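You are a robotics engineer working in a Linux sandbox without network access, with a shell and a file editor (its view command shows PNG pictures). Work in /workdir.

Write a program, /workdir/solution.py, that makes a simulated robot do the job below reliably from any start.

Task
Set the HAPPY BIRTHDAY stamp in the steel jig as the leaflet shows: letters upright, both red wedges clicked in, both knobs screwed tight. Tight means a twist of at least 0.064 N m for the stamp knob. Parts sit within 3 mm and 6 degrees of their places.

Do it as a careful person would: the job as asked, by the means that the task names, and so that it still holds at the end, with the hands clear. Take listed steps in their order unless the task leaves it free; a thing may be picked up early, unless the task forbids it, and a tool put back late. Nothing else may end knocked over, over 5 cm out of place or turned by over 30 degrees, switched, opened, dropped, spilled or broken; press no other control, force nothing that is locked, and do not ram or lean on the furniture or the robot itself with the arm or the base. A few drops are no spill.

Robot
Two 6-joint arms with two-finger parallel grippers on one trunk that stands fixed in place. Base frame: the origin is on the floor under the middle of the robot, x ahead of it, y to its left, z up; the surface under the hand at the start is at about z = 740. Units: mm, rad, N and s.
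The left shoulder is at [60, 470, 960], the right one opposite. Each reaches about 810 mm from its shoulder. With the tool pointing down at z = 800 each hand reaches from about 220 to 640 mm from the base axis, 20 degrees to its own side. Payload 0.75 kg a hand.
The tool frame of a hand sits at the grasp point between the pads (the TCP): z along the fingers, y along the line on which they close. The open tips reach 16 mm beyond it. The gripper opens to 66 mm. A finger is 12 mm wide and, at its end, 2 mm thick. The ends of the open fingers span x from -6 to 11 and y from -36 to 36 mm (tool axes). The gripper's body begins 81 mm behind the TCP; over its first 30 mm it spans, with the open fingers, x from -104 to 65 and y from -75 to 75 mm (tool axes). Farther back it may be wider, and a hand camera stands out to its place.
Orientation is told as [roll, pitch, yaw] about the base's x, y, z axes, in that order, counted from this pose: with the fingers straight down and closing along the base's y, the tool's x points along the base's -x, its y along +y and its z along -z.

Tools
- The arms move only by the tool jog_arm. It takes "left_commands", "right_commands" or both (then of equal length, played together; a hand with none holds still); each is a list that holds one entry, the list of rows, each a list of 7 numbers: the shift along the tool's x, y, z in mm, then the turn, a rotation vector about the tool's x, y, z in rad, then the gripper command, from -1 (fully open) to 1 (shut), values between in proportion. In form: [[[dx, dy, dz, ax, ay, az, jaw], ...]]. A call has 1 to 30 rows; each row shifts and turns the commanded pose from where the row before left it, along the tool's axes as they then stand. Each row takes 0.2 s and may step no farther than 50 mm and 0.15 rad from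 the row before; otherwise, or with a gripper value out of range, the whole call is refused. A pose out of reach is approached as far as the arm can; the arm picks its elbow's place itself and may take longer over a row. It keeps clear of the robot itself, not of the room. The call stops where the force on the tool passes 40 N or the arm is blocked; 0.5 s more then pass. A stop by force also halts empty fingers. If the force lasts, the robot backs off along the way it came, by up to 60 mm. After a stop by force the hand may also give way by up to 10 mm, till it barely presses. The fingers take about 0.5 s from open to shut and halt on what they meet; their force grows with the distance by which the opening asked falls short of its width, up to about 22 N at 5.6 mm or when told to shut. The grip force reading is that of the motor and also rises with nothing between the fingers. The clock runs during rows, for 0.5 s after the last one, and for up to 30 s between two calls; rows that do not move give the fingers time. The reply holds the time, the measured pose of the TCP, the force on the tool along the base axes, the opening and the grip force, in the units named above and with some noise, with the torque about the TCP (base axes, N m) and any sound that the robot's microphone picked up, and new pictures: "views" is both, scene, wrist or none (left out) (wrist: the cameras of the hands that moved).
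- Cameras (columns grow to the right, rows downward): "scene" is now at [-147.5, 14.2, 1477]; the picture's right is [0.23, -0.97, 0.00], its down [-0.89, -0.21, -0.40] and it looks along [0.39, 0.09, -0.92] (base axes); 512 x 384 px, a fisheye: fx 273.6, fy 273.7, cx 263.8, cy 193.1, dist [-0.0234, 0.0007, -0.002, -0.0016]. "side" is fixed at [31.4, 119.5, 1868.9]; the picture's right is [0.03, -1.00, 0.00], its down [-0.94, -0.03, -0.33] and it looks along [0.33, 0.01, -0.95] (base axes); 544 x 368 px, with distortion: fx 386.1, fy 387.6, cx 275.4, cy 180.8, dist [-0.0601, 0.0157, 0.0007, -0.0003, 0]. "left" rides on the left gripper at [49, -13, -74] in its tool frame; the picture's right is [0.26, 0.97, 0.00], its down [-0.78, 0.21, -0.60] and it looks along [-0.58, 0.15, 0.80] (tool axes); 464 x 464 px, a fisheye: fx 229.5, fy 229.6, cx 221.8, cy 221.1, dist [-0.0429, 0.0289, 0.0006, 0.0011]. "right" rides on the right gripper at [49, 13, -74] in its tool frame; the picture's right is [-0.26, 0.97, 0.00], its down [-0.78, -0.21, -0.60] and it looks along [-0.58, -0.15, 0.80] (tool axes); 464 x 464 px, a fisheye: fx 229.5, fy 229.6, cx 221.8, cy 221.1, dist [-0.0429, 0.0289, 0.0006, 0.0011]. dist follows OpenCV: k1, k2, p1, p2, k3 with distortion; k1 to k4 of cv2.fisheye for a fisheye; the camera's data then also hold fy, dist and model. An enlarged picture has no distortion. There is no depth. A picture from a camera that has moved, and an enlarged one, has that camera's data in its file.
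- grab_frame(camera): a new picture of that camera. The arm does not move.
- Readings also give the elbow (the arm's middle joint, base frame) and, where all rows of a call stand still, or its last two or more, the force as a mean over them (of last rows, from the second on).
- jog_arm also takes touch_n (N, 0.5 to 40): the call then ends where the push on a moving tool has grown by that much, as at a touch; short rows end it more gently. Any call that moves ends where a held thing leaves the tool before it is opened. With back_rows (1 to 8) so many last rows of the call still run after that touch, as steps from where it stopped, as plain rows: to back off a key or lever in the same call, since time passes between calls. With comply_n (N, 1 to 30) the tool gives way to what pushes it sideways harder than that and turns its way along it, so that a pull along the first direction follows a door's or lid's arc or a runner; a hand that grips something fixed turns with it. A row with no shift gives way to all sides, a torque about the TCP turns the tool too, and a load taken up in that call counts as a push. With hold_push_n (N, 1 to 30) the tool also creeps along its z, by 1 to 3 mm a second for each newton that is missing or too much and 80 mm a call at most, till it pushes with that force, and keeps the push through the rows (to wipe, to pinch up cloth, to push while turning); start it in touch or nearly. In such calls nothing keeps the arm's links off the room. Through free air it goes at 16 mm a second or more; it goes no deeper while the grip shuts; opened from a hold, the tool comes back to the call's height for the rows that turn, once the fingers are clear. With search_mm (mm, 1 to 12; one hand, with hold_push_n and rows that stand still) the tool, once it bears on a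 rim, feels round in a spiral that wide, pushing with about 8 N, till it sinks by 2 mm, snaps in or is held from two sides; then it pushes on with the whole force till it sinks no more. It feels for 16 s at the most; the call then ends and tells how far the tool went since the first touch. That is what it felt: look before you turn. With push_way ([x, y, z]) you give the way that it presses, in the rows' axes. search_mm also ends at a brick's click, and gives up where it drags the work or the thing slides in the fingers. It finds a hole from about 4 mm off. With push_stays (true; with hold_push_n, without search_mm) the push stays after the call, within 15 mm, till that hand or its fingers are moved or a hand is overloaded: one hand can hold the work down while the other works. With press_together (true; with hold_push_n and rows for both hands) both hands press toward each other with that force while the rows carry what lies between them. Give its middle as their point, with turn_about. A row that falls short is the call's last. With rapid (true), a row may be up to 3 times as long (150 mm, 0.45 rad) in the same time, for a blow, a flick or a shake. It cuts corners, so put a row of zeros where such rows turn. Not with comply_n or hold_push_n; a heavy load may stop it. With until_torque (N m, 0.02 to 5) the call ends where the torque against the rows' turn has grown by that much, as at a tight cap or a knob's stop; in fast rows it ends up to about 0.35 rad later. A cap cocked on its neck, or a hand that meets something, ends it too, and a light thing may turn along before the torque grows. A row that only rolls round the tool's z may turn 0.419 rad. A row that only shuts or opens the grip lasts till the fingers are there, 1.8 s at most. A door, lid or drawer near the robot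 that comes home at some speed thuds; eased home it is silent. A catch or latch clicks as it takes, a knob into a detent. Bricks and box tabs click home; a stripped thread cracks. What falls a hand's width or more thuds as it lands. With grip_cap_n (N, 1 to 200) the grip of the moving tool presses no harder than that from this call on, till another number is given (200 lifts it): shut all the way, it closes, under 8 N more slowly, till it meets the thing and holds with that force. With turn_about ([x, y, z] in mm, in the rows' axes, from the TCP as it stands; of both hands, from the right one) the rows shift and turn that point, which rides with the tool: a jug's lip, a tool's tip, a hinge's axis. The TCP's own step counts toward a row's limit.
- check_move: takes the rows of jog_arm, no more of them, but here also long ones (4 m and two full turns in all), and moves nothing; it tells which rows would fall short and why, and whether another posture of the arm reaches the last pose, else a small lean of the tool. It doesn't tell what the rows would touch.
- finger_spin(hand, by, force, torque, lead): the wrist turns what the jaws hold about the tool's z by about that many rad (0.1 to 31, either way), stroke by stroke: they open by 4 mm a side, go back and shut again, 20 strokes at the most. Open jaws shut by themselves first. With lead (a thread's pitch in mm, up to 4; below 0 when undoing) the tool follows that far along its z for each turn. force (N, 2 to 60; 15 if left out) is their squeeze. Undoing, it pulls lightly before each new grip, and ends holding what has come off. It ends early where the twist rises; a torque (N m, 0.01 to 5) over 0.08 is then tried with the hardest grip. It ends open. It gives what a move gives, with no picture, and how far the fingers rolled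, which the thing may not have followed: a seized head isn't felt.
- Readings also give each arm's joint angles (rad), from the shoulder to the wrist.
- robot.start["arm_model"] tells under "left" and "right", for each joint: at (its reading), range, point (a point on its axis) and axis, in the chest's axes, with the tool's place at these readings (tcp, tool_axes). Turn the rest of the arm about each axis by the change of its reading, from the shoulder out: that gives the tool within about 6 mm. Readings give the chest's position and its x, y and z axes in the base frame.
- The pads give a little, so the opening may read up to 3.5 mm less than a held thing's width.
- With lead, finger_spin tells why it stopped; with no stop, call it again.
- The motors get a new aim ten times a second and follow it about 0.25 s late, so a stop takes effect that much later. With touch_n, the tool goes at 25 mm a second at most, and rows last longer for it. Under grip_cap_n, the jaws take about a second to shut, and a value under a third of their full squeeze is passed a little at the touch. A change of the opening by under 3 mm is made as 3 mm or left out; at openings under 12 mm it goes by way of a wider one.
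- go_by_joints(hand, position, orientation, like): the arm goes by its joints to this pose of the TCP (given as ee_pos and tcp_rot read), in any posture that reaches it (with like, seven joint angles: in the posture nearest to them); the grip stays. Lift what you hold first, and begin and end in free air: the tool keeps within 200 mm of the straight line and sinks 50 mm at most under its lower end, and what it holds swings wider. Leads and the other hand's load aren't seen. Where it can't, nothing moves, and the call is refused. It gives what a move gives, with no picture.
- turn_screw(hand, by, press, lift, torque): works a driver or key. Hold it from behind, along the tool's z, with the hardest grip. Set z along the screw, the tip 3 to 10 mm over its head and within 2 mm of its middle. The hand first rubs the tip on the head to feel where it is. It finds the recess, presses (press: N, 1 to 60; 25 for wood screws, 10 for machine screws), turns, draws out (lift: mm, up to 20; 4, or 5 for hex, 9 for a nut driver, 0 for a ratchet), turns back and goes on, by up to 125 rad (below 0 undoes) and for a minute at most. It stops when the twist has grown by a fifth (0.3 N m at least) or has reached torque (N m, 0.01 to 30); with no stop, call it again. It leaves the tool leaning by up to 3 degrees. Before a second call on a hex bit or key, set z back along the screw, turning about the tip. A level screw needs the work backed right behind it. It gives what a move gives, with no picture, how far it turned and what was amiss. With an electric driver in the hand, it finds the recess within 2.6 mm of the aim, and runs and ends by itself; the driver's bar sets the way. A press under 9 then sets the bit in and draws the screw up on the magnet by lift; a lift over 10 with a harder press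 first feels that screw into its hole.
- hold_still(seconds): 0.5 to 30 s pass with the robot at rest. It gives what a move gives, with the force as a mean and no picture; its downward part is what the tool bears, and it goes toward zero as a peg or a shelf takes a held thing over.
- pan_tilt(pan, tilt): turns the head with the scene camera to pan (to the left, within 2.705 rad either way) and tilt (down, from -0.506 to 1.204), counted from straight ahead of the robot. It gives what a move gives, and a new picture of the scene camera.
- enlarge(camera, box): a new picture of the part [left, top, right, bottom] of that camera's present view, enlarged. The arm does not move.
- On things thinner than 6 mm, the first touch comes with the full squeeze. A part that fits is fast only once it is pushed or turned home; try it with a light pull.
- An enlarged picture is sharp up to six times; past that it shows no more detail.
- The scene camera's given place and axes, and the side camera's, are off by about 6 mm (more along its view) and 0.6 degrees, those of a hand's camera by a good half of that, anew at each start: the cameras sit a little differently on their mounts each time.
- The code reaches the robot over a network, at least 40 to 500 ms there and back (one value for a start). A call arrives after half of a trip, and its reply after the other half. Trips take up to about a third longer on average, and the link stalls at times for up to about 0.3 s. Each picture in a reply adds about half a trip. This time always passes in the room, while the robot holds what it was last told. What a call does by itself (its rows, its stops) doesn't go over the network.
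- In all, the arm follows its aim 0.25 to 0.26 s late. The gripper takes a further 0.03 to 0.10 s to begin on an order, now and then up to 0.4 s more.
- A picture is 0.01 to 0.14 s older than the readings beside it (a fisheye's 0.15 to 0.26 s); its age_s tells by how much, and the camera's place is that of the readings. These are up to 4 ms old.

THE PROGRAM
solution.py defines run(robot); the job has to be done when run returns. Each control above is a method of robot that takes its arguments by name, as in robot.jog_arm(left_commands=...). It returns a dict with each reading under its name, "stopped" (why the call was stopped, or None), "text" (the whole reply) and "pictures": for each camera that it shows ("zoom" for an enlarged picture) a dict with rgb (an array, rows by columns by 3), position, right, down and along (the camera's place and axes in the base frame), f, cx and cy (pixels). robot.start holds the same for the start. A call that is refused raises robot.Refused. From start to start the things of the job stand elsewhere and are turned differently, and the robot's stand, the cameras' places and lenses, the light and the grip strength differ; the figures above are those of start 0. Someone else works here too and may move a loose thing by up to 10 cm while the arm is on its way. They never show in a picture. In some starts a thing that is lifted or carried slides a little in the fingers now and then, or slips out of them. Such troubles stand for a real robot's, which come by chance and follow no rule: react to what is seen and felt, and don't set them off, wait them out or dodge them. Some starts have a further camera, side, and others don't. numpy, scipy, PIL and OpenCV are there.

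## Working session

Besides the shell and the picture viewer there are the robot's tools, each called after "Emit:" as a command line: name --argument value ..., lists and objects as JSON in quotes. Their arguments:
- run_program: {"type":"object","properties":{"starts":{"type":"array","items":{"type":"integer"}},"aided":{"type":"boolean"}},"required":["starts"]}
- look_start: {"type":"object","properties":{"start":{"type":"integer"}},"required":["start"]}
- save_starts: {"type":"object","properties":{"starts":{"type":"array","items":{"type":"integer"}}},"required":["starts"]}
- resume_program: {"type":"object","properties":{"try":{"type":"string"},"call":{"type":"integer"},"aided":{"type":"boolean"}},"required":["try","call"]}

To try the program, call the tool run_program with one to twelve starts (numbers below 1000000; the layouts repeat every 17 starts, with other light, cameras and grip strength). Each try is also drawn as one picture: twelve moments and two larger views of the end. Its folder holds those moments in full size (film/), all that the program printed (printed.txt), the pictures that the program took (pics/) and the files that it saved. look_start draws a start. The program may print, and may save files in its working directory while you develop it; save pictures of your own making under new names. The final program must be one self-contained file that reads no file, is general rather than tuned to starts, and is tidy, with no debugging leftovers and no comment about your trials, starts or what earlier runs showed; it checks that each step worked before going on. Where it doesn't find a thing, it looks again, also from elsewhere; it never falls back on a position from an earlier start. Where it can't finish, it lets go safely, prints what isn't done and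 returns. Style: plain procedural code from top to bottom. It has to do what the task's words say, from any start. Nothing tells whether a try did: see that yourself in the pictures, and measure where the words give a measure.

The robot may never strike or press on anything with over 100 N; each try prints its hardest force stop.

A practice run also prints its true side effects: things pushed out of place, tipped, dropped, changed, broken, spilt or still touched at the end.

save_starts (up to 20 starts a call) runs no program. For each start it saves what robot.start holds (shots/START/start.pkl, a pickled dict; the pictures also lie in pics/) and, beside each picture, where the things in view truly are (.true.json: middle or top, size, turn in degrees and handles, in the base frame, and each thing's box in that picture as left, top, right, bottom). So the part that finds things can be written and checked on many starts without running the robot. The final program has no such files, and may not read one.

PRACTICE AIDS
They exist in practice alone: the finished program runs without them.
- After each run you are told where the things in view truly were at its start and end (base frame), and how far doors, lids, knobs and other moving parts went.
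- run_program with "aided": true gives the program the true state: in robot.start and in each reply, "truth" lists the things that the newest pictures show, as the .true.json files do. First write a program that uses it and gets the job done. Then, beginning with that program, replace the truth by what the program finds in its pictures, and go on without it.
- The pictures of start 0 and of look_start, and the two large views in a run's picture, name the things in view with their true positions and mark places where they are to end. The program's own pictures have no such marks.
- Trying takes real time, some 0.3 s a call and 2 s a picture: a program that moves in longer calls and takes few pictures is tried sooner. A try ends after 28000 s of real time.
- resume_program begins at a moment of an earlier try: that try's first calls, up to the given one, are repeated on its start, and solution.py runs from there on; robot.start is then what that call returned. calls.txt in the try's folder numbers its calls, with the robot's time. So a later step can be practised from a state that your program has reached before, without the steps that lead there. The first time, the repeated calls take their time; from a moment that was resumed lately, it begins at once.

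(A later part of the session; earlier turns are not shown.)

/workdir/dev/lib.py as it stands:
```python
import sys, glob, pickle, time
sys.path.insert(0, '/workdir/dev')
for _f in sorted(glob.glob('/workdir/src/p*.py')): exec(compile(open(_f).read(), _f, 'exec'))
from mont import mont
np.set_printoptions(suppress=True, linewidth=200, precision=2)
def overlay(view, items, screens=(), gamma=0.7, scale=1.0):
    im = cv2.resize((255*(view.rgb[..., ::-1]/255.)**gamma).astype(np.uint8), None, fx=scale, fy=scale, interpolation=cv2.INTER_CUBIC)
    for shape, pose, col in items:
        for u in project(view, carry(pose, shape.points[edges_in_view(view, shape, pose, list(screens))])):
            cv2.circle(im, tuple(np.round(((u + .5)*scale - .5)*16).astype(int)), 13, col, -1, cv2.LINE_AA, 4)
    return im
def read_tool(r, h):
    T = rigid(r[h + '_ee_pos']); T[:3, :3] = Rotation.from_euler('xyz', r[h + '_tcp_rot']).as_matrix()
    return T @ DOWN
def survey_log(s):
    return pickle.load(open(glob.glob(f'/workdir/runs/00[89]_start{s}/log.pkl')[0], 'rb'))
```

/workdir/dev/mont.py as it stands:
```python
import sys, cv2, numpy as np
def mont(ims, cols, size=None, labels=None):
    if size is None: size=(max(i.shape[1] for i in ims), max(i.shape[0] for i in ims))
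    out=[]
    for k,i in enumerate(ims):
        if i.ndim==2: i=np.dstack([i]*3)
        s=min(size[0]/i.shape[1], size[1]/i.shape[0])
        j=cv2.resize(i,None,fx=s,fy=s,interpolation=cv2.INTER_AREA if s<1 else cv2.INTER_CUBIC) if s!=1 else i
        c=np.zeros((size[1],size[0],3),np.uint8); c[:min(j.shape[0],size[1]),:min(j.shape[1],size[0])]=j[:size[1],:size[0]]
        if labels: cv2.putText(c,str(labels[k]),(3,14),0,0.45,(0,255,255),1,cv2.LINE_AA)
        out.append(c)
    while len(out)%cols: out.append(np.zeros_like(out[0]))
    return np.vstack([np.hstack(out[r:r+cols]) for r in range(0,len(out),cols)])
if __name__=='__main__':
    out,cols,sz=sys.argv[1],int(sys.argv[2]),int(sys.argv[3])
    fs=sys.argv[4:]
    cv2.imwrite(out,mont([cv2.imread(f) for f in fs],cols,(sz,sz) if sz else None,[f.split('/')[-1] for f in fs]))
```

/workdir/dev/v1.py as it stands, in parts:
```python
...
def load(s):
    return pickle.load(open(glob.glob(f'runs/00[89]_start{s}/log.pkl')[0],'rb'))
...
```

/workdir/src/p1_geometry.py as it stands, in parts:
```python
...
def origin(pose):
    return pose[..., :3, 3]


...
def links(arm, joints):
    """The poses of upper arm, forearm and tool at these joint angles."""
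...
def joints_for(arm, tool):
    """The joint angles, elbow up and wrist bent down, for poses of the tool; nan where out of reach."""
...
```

```bash
cd /workdir && cat dev/calib_fit.py dev/m_finger.py dev/explore7.py; python3 - <<'E'
import pickle
L=pickle.load(open('/workdir/runs/010_start3/log.pkl','rb'))
for e in L[:2]:
    print(e[0], {k:v for k,v in e[-1].items() if k not in('pictures','truth')})
E
```

```text
import sys; sys.path.insert(0,'dev')
from glyph import *
from scipy.optimize import least_squares
np.set_printoptions(suppress=True,linewidth=200,precision=2)
def gravity(h,q):
    R1 = rz(q[0]); R2 = R1 @ ry(q[1]); R3 = R2 @ ry(q[2]); R4 = R3 @ rz(q[3]); R5 = R4 @ ry(q[4]); R = R5 @ rz(q[5])
    s = SHOULDER[h]; e = s + R2 @ UPPER; w = e + FORE*R3[:, 2]
    axes = np.array([R1[:, 2], R1[:, 1], R1[:, 1], R3[:, 2], R4[:, 1], R[:, 2]]); pts=[s,s,e,w,w,w]
    ms=[(1,0.8,s+R2@[20,0,206]),(2,0.32,e+100*R3[:,2]),(3,0.41,e+250*R3[:,2]),(4,0.11,w+45*R[:,2]),(5,0.75,w+R@[-8,0,110])]
    return np.array([sum(m*np.cross(c-pts[j],[0,0,-9.81e-3])@axes[j] for k,m,c in ms if k>=j) for j in range(6)])
def fit(S,D,h,use):
    D=[d for d in D if d['h']==h and len(d['M'])>=2]
    names=dict(off=6,mount=6,base=6,comp=6,back=6,lag=6,scale=6)
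    sig=dict(off=[.05]*6,mount=[3,3,3,.01,.01,.01],base=[3,3,3,.01,.01,.01],comp=[.02]*6,back=[.02]*6,lag=[.01]*6,scale=[.02]*6)
    use=use.split(); s=np.concatenate([sig[u] for u in use])
    for d in D:
        d['g']=gravity(h,d['q']); p,R=fk(h,d['q']); d['cp']=R.T@(d['pic']['position']-p); d['cR']=R.T@cam_R(d['pic'])
        d['P']=np.array([S[m[0]][1] for m in d['M']]); d['U']=np.array([m[1] for m in d['M']])
    nl=len(S)*2
    def res(x,full=False):
        v={u:np.zeros(6) for u in names}
        for i,u in enumerate(use): v[u]=(x[:len(s)]*s)[6*i:6*i+6]
        dl=np.c_[x[len(s):].reshape(-1,2)*0.3,np.zeros(len(S))]
        out=[]
        for d in D:
            q=d['q']+v['off']+v['comp']*d['g']+v['back']*np.tanh(d['g']/0.05)+v['lag']*np.tanh((d['qc']-d['q'])/0.003)+v['scale']*d['q']
            p,R=fk(h,q)
            B=rot(v['base'][3:]); p=B@(p-SHOULDER[h])+SHOULDER[h]+v['base'][:3]; R=B@R
            C=R@rot(v['mount'][3:])@d['cR']
            pic=dict(d['pic'],position=p+R@(d['cp']+v['mount'][:3]),right=C[:,0],down=C[:,1],along=C[:,2])
            out.append((project(pic,d['P']+dl[[m[0] for m in d['M']]])-d['U']).ravel())
        if full: return v,out
        return np.r_[np.concatenate(out)/0.3,x]
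    r=least_squares(res,np.zeros(len(s)+nl),loss='soft_l1')
    v,out=res(r.x,True); o=np.concatenate(out)
    print(h,use,'rms px %.2f med %.2f'%(o.std(),np.median(np.abs(o))*1.48),len(o))
    for u in use: print('     ',u,v[u]*([1,1,1,57.3,57.3,57.3] if u in('mount','base') else 57.3))
if __name__=='__main__':
  for run in ('007_start0','007_start3','007_start13'):
    S,D=pickle.load(open(f'runs/{run}/cal.pkl','rb')); print(run)
    for h in ('left','right'):
        for use in sys.argv[1:]: fit(S,D,h,use)
exec(open('dev/lib.py').read())
sets=pickle.load(open('dev/fingers.pkl','rb'))
names='xa xb zt yi t0 xa2 xb2 yi2 t2'.split()
def lines(v,s,w):
    xa,xb,zt,yi,t0,xa2,xb2,yi2,t2=v
    y=lambda a:s*(w/2+a)
    L=[((xa,y(yi),zt),(xb,y(yi),zt),10),((xa,y(yi),zt),(xa2,y(yi2),-20),16),((xb,y(yi+t0),zt),(xb2,y(yi2+t2),-20),16),((xb,y(yi),zt),(xb,y(yi+t0),zt),1),((xb,y(yi),zt),(xb2,y(yi2),-20),16)]
    P=[];W=[]
    for k,(a,b,n) in enumerate(L):
        a=np.array(a);b=np.array(b);u=(np.arange(n)+.7)/(n+.4); P.append(a+(b-a)*u[:,None]*(0.8 if k==2 else 1)); W.append(np.tile(unit(b-a),(n,1)))
    return np.vstack(P),np.vstack(W)
def pts(v,view):
    a=[lines(v,s,view.w) for s in(-1,1)]
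    return np.vstack([a[0][0],a[1][0]]),np.vstack([a[0][1],a[1][1]])
kind=np.tile(np.repeat(range(5),[10,16,16,1,16]),2)
v=np.array([-4,8,16,0.5,1.5,-14,20,3.5,9.]); M=np.zeros((len(sets),6))
def moved(view,m):
    return Record(**{**vars(view),'pose':rigid(origin(view.pose)+m[:3],m[3:])@rigid(-origin(view.pose))@view.pose})
from scipy.sparse import lil_matrix
sig=np.array([3,3,3,.007,.007,.007])
for reach in (40,25,12,6,4,3,3):
    obs=[]
    for k,vs in enumerate(sets):
        for view in vs[:2]+(vs[2:] if reach<5 else []):
            c=moved(view,M[k]); P,W=pts(v,view); u=project(c,P); n=unit(project(c,P+.01*W)-u)[:,::-1]*(1,-1)
            off,cl=edges_across(view,u,n,reach); w=cl**2*np.exp(-.5*(off/reach)**2); j=w.argmax(1); i=np.arange(len(u))
            ok=(cl[i,j]>(.7 if reach>6 else .3))&in_picture(view,u,6)&((kind<4)|(reach<=6))
            obs.append((k,view,ok,(u+n*off[i,j][:,None])[ok],n[ok]))
    def res(x):
        vv=x[:9]; m=x[9:].reshape(-1,6)
        return np.concatenate([((project(moved(view,m[k]*sig),pts(vv,view)[0][ok])-U)*n).sum(1) for k,view,ok,U,n in obs]+[m.ravel(),(vv-v)*.02])
    N=sum(len(o[3]) for o in obs); S=lil_matrix((N+M.size+9,9+M.size)); a=0
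    for o in obs: S[a:a+len(o[3]),:9]=1; S[a:a+len(o[3]),9+6*o[0]:15+6*o[0]]=1; a+=len(o[3])
    for i in range(M.size): S[N+i,9+i]=1
    S[-9:,:9]=1
    r=least_squares(res,np.r_[v,(M/sig).ravel()],loss='cauchy',f_scale=max(.7,reach/5),jac_sparsity=S,max_nfev=12,x_scale='jac')
    v=r.x[:9]; M=r.x[9:].reshape(-1,6)*sig
    print(reach,dict(zip(names,v.round(2).tolist())),np.median(np.abs(r.fun[:N])),M[::2].mean(0)*[1,1,1,57,57,57],M[1::2].mean(0)*[1,1,1,57,57,57],M.std(0)*[1,1,1,57,57,57])
kk=np.concatenate([kind[o[2]] for o in obs]); print([(int((kk==k).sum()),round(float(np.median(np.abs(r.fun[:N][kk==k]))),2)) for k in range(5)])
pickle.dump((v,M),open('dev/fingerfit.pkl','wb'))
ims=[]
for k in (0,3):
  for view in sets[k]:
    im=overlay(view,[],gamma=.5,scale=1.3)
    for u in project(moved(view,M[k]),pts(v,view)[0]): cv2.circle(im,tuple(np.round(((u+.5)*1.3-.5)*16).astype(int)),16,(0,255,255),-1,cv2.LINE_AA,4)
    ims.append(im[200:])
cv2.imwrite('pics/a.png',mont(ims,3))

def run(robot):
    np.set_printoptions(suppress=True, linewidth=200)
    g = Rig(robot); h = 'right'
    rng = np.random.default_rng(2)
    D = []
    def send(u, n=1, still=0, tag=''):
        q0 = g.qc[h]
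        r = g.play(h, [q0 + (u - q0)*(i + 1)/n for i in range(n)], still=still, quiet=True)
        D.append((tag, r['time_s'], u.copy(), qof(r, h), r[h + '_ft_force'], r[h + '_moment']))
        return D[-1][3]
    for p, R in (([470, -90, 850], tilt_R(90, 25)), ([330, -300, 850], tilt_R(20, 0))):
        q = ik(h, np.array(p, float), R)
        g.goq(h, q, quiet=True); send(q, tag='base')
        for i in range(3):
            robot.hold_still(seconds=2); send(q, tag='wait')
        # all joints together: staircase up and down
        step = np.array([1, 3, 2, 2, 2, 2])*1e-3
        u = q.copy()
        for s, n in ((1, 16), (-1, 24), (1, 20)):
            for i in range(n):
                u = u + s*step; send(u, tag='stair')
        for i in range(3):
            robot.hold_still(seconds=2); send(u, tag='wait')
        for i in range(40):
            u = q + rng.uniform(-1, 1, 6)*[0.012, 0.05, 0.03, 0.03, 0.03, 0.03]
            send(u, n=int(rng.choice([1, 2, 5])), tag='rand'); send(u, tag='again')
    pickle.dump(D, open('log.pkl', 'wb'))Traceback (most recent call last):
  File "<stdin>", line 4, in <module>
AttributeError: 'list' object has no attribute 'items'
```

```bash
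cd /workdir && cat > dev/v12.py <<'E'
exec(open('dev/lib.py').read())
A={h:Record(shoulder=np.array([60,470*s,960.])) for h,s in SIDES.items()}
for run in ('007_start0','007_start3','007_start13'):
    L=pickle.load(open(f'runs/{run}/log.pkl','rb'))
    for h in A:
        D=[(e[2],joints_for(A[h],read_tool(e[4],h)),e[4]) for e in L if e[0]=='go' and e[1]==h]
        U=np.array([d[0] for d in D]); Q=np.array([d[1] for d in D]); dq=np.diff(Q,axis=0); lag=(U-Q)[1:]*1e3; Q=Q[1:]
        up,fo,to=links(A[h],Q)
        rad=lambda P:norm(P[:,:2]-A[h].shoulder[:2],axis=1)
        ra=rad(origin(to)-100*to[:,:3,2]); re=rad(origin(fo))*np.sign(np.sin(Q[:,1]+.196))
        out=[]
        for j in range(6):
            out.append('/'.join('%.1f(%.1f)'%(np.median(lag[m,j]),1.48*np.median(np.abs(lag[m,j]-np.median(lag[m,j])))) for m in (dq[:,j]>.03,dq[:,j]<-.03)))
        print(run,h,*out)
        for m in (dq[:,1]>.03,dq[:,1]<-.03):
            M=np.c_[np.ones(len(Q)),(ra+1.3*re-700)/100][m]; c=np.linalg.lstsq(M,lag[m,1],rcond=None)[0]; print('      J2',c,(lag[m,1]-M@c).std().round(1),m.sum(),M[:,1].min().round(1),M[:,1].max().round(1),end='')
        print()
print({k:v for k,v in D[-1][2].items() if k not in('pictures','truth')})
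S=pickle.load(open('shots/0/start.pkl','rb')); print(S.keys(), {k:(v['rgb'].shape,[x for x in v if x!='rgb']) for k,v in S['pictures'].items()})
E
python3 dev/v12.py; python3 - <<'E'
import cv2
a=cv2.imread('/workdir/shots/0/pics/000_side.png'); b=cv2.imread('/workdir/shots/0/pics/000_scene.png')
import numpy as np
cv2.imwrite('/workdir/pics/a.png',np.hstack([cv2.resize(a,None,fx=1.5,fy=1.5)[:552],cv2.resize(b,None,fx=1.5,fy=1.5)[24:576]]))
E
```

```text
Traceback (most recent call last):
  File "/workdir/dev/v12.py", line 8, in <module>
    up,fo,to=links(A[h],Q)
             ~~~~~^^^^^^^^
  File "/workdir/src/p1_geometry.py", line 114, in links
    upper = rigid(arm.shoulder, np.multiply.outer(q[0], Z)) @ about(Y, q[1])
                                                  ~^^^
IndexError: index 0 is out of bounds for axis 0 with size 0
```

View /workdir/pics/a.png

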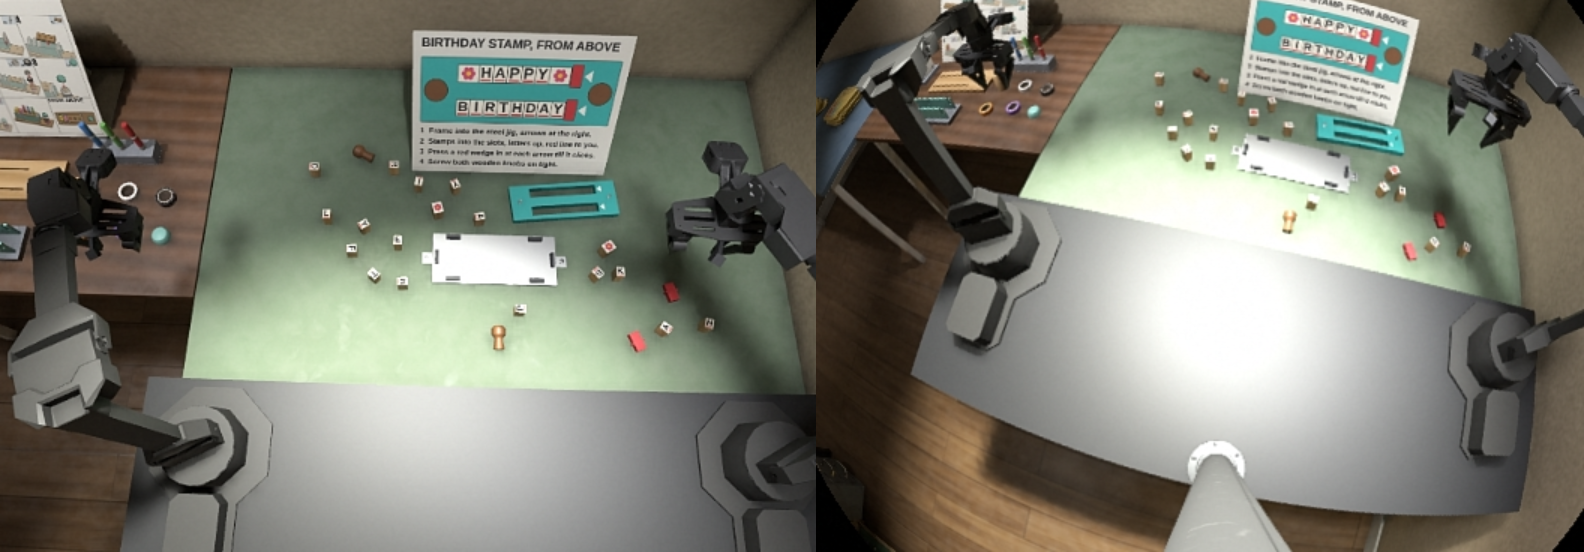

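```bash
cd /workdir && python3 - <<'E'
import pickle
L=pickle.load(open('/workdir/runs/007_start0/log.pkl','rb'))
print(len(L),[ (type(x).__name__ if not isinstance(x,str) else x) for x in L[0]], set(e[0] for e in L))
for e in L[:12]: print([ (type(x).__name__ if not isinstance(x,str) else x) for x in e])
E
cat dev/calib_data.py | head -30
```

```text
import sys; sys.path.insert(0,'dev')
from glyph import *
exec(open('dev/rig.py').read())
from scipy.optimize import least_squares
def tmpl(letter,res):
    im=cv2.GaussianBlur(draw_top(letter),(0,0),7)
    w=12 if letter=='*' else 8
    X,Y=np.meshgrid(np.arange(-w+0.5,w-0.4,res),np.arange(-9.5,9.6,res))
    return cv2.remap(im,(X*10+160).astype(np.float32),(Y*10+160).astype(np.float32),cv2.INTER_LINEAR)
def moved(pic,x):
    R=rot(x[3:])@cam_R(pic)
    return dict(pic,position=pic['position']+x[:3],right=R[:,0],down=R[:,1],along=R[:,2])
def measure(pic,S,search):
    out=[]
    for i,(l,P,yaw) in enumerate(S):
        d=P-pic['position']
        if np.linalg.norm(d)>420 or -d[2]/np.linalg.norm(d)<0.4: continue
        uv=project(pic,P)
        if np.hypot(*(uv-[pic['cx'],pic['cy']]))>225 or uv.min()<15 or uv.max()>449: continue
        t=tmpl(l,0.5); half=12+search
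        o=ortho(pic,P,yaw,half,0.5,776)
        m=cv2.matchTemplate(o,t,cv2.TM_CCOEFF_NORMED)
        y,x=np.unravel_index(m.argmax(),m.shape)
        if m[y,x]<0.7 or not(0<y<m.shape[0]-1 and 0<x<m.shape[1]-1): continue
        dx=0.5*(m[y,x-1]-m[y,x+1])/(m[y,x-1]-2*m[y,x]+m[y,x+1]); dy=0.5*(m[y-1,x]-m[y+1,x])/(m[y-1,x]-2*m[y,x]+m[y+1,x])
        off=np.array([x+dx-(m.shape[1]-1)/2,-(y+dy-(m.shape[0]-1)/2),0])*0.5
        out.append((i,project(pic,P+rz(yaw)@off),m[y,x]))
    return out
for run in sys.argv[1:]:
    T,L=pickle.load(open(f'runs/{run}/log.pkl','rb'))Traceback (most recent call last):
  File "<stdin>", line 3, in <module>
TypeError: unhashable type: 'dict'
```

```bash
cd /workdir && sed -i "s/    L=pickle.load(open(f'runs\/{run}\/log.pkl','rb'))/    L=pickle.load(open(f'runs\/{run}\/log.pkl','rb'))[1]/" dev/v12.py && python3 dev/v12.py
```

```text
007_start0 left 3.7(2.2)/-0.3(2.2) 4.3(6.4)/-25.0(10.1) 3.9(3.9)/-10.4(3.6) -15.5(3.3)/-17.7(10.1) 3.6(5.6)/-1.4(2.7) 14.1(5.2)/7.8(4.1)
      J2 [-1.91 -3.32] 4.0 11 -4.1 2.4      J2 [-33.7   -3.96] 5.6 12 -6.8 -0.3
007_start0 right 4.8(1.9)/-0.5(4.1) 10.0(2.3)/-21.3(8.4) 7.9(3.0)/-7.2(3.0) 8.2(3.1)/-1.8(5.5) -1.4(3.1)/-7.6(7.4) 3.7(8.3)/-5.0(5.9)
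      J2 [ 9.99 -0.8 ] 1.8 13 -3.8 2.5      J2 [-29.05  -2.76] 3.8 10 -6.2 1.2
007_start3 left 0.3(2.8)/-4.4(1.7) 16.7(2.4)/-18.0(5.2) 4.0(3.5)/-12.4(5.2) 14.9(10.1)/17.5(16.8) 5.8(5.4)/1.8(3.9) -12.5(17.2)/-9.5(9.8)
      J2 [15.63 -0.15] 2.6 11 -4.1 2.4      J2 [-24.89  -2.16] 4.2 12 -6.8 -0.3
007_start3 right 5.0(2.1)/-0.8(1.6) 9.4(4.0)/-21.4(7.9) 7.9(3.8)/-5.4(3.9) 6.8(6.2)/-0.2(5.5) 1.5(3.5)/-8.0(5.7) 8.1(7.4)/-5.8(4.4)
      J2 [ 9.52 -0.99] 2.7 13 -3.8 2.6      J2 [-28.67  -2.67] 4.6 10 -6.2 1.2
007_start13 left -0.2(3.0)/-2.9(1.4) 13.2(2.5)/-15.1(6.4) 3.4(2.7)/-8.4(1.6) 14.0(14.2)/15.7(11.7) 6.4(3.6)/-0.0(1.7) -6.6(9.7)/-8.1(8.9)
      J2 [11.97 -0.07] 3.8 11 -4.1 2.4      J2 [-23.68  -2.2 ] 5.0 12 -6.8 -0.3
007_start13 right 6.0(1.7)/2.2(3.3) 12.1(2.3)/-18.2(6.6) 5.7(2.4)/-6.5(2.6) -1.8(6.8)/-7.1(6.7) 0.9(2.1)/-2.9(6.1) 9.0(9.2)/-1.6(7.6)
      J2 [11.38 -0.59] 2.2 13 -3.8 2.5      J2 [-25.48  -2.77] 5.1 10 -6.2 1.2
{'stopped': None, 'text': "time_s: 134.9\nleft_ee_pos: [249.6, 520.2, 998.1]\nleft_tcp_rot: [-0.023, -0.003, 0.003]\nleft_ft_force: [-0.3, 0.3, -0.1]\nleft_moment: [0.04, 0.0, 0.0]\nleft_width: 66.0\nleft_grasp_force: 0.0\nleft_joint angles: [-0.283, -0.525, 0.0, 2.269, 0.024, 1.4, -0.284]\nleft_elbow: [-35.0, 441.9, 1248.9]\nright_ee_pos: [253.5, -520.6, 998.3]\nright_tcp_rot: [0.023, -0.002, 0.007]\nright_ft_force: [8.5, -1.7, 1.6]\nright_moment: [-0.05, -0.31, 0.01]\nright_width: 66.0\nright_grasp_force: 0.0\nright_joint angles: [-0.278, -0.51, 0.0, 2.258, 0.023, 1.398, -0.29]\nright_elbow: [-31.0, -444.0, 1251.0]\nright joints allow a turn about the tool's z of: [3.316, -2.618]\nchest position: [0.1, 0.1, 960.1]\nchest axes: [[1.0, 0.0, 0.0], [0.0, 1.0, 0.0], [0.0, 0.0, 1.0]]\nhead pan, tilt: [0.0, 0.869]", 'time_s': 134.9, 'left_ee_pos': [249.6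, 520.2, 998.1], 'left_tcp_rot': [-0.023, -0.003, 0.003], 'left_ft_force': [-0.3, 0.3, -0.1], 'left_moment': [0.04, 0.0, 0.0], 'left_width': 66.0, 'left_grasp_force': 0.0, 'left_joint angles': [-0.283, -0.525, 0.0, 2.269, 0.024, 1.4, -0.284], 'left_elbow': [-35.0, 441.9, 1248.9], 'right_ee_pos': [253.5, -520.6, 998.3], 'right_tcp_rot': [0.023, -0.002, 0.007], 'right_ft_force': [8.5, -1.7, 1.6], 'right_moment': [-0.05, -0.31, 0.01], 'right_width': 66.0, 'right_grasp_force': 0.0, 'right_joint angles': [-0.278, -0.51, 0.0, 2.258, 0.023, 1.398, -0.29], 'right_elbow': [-31.0, -444.0, 1251.0], "right joints allow a turn about the tool's z of": [3.316, -2.618], 'chest position': [0.1, 0.1, 960.1], 'chest axes': [[1.0, 0.0, 0.0], [0.0, 1.0, 0.0], [0.0, 0.0, 1.0]], 'head pan, tilt': [0.0, 0.869]}
dict_keys(['stopped', 'text', 'time_s', 'left_ee_pos', 'left_tcp_rot', 'left_ft_force', 'left_moment', 'left_width', 'left_grasp_force', 'left_joint angles', 'left_elbow', 'right_ee_pos', 'right_tcp_rot', 'right_ft_force', 'right_moment', 'right_width', 'right_grasp_force', 'right_joint angles', 'right_elbow', 'chest position', 'chest axes', 'head pan, tilt', 'pictures', 'arm_model']) {'scene': ((384, 512, 3), ['position', 'right', 'down', 'along', 'f', 'cx', 'cy', 'fy', 'dist', 'model', 'age_s']), 'right': ((464, 464, 3), ['position', 'right', 'down', 'along', 'f', 'cx', 'cy', 'fy', 'dist', 'model', 'age_s']), 'left': ((464, 464, 3), ['position', 'right', 'down', 'along', 'f', 'cx', 'cy', 'fy', 'dist', 'model', 'age_s']), 'side': ((368, 544, 3), ['position', 'right', 'down', 'along', 'f', 'cx', 'cy', 'fy', 'dist', 'model', 'age_s'])}
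```

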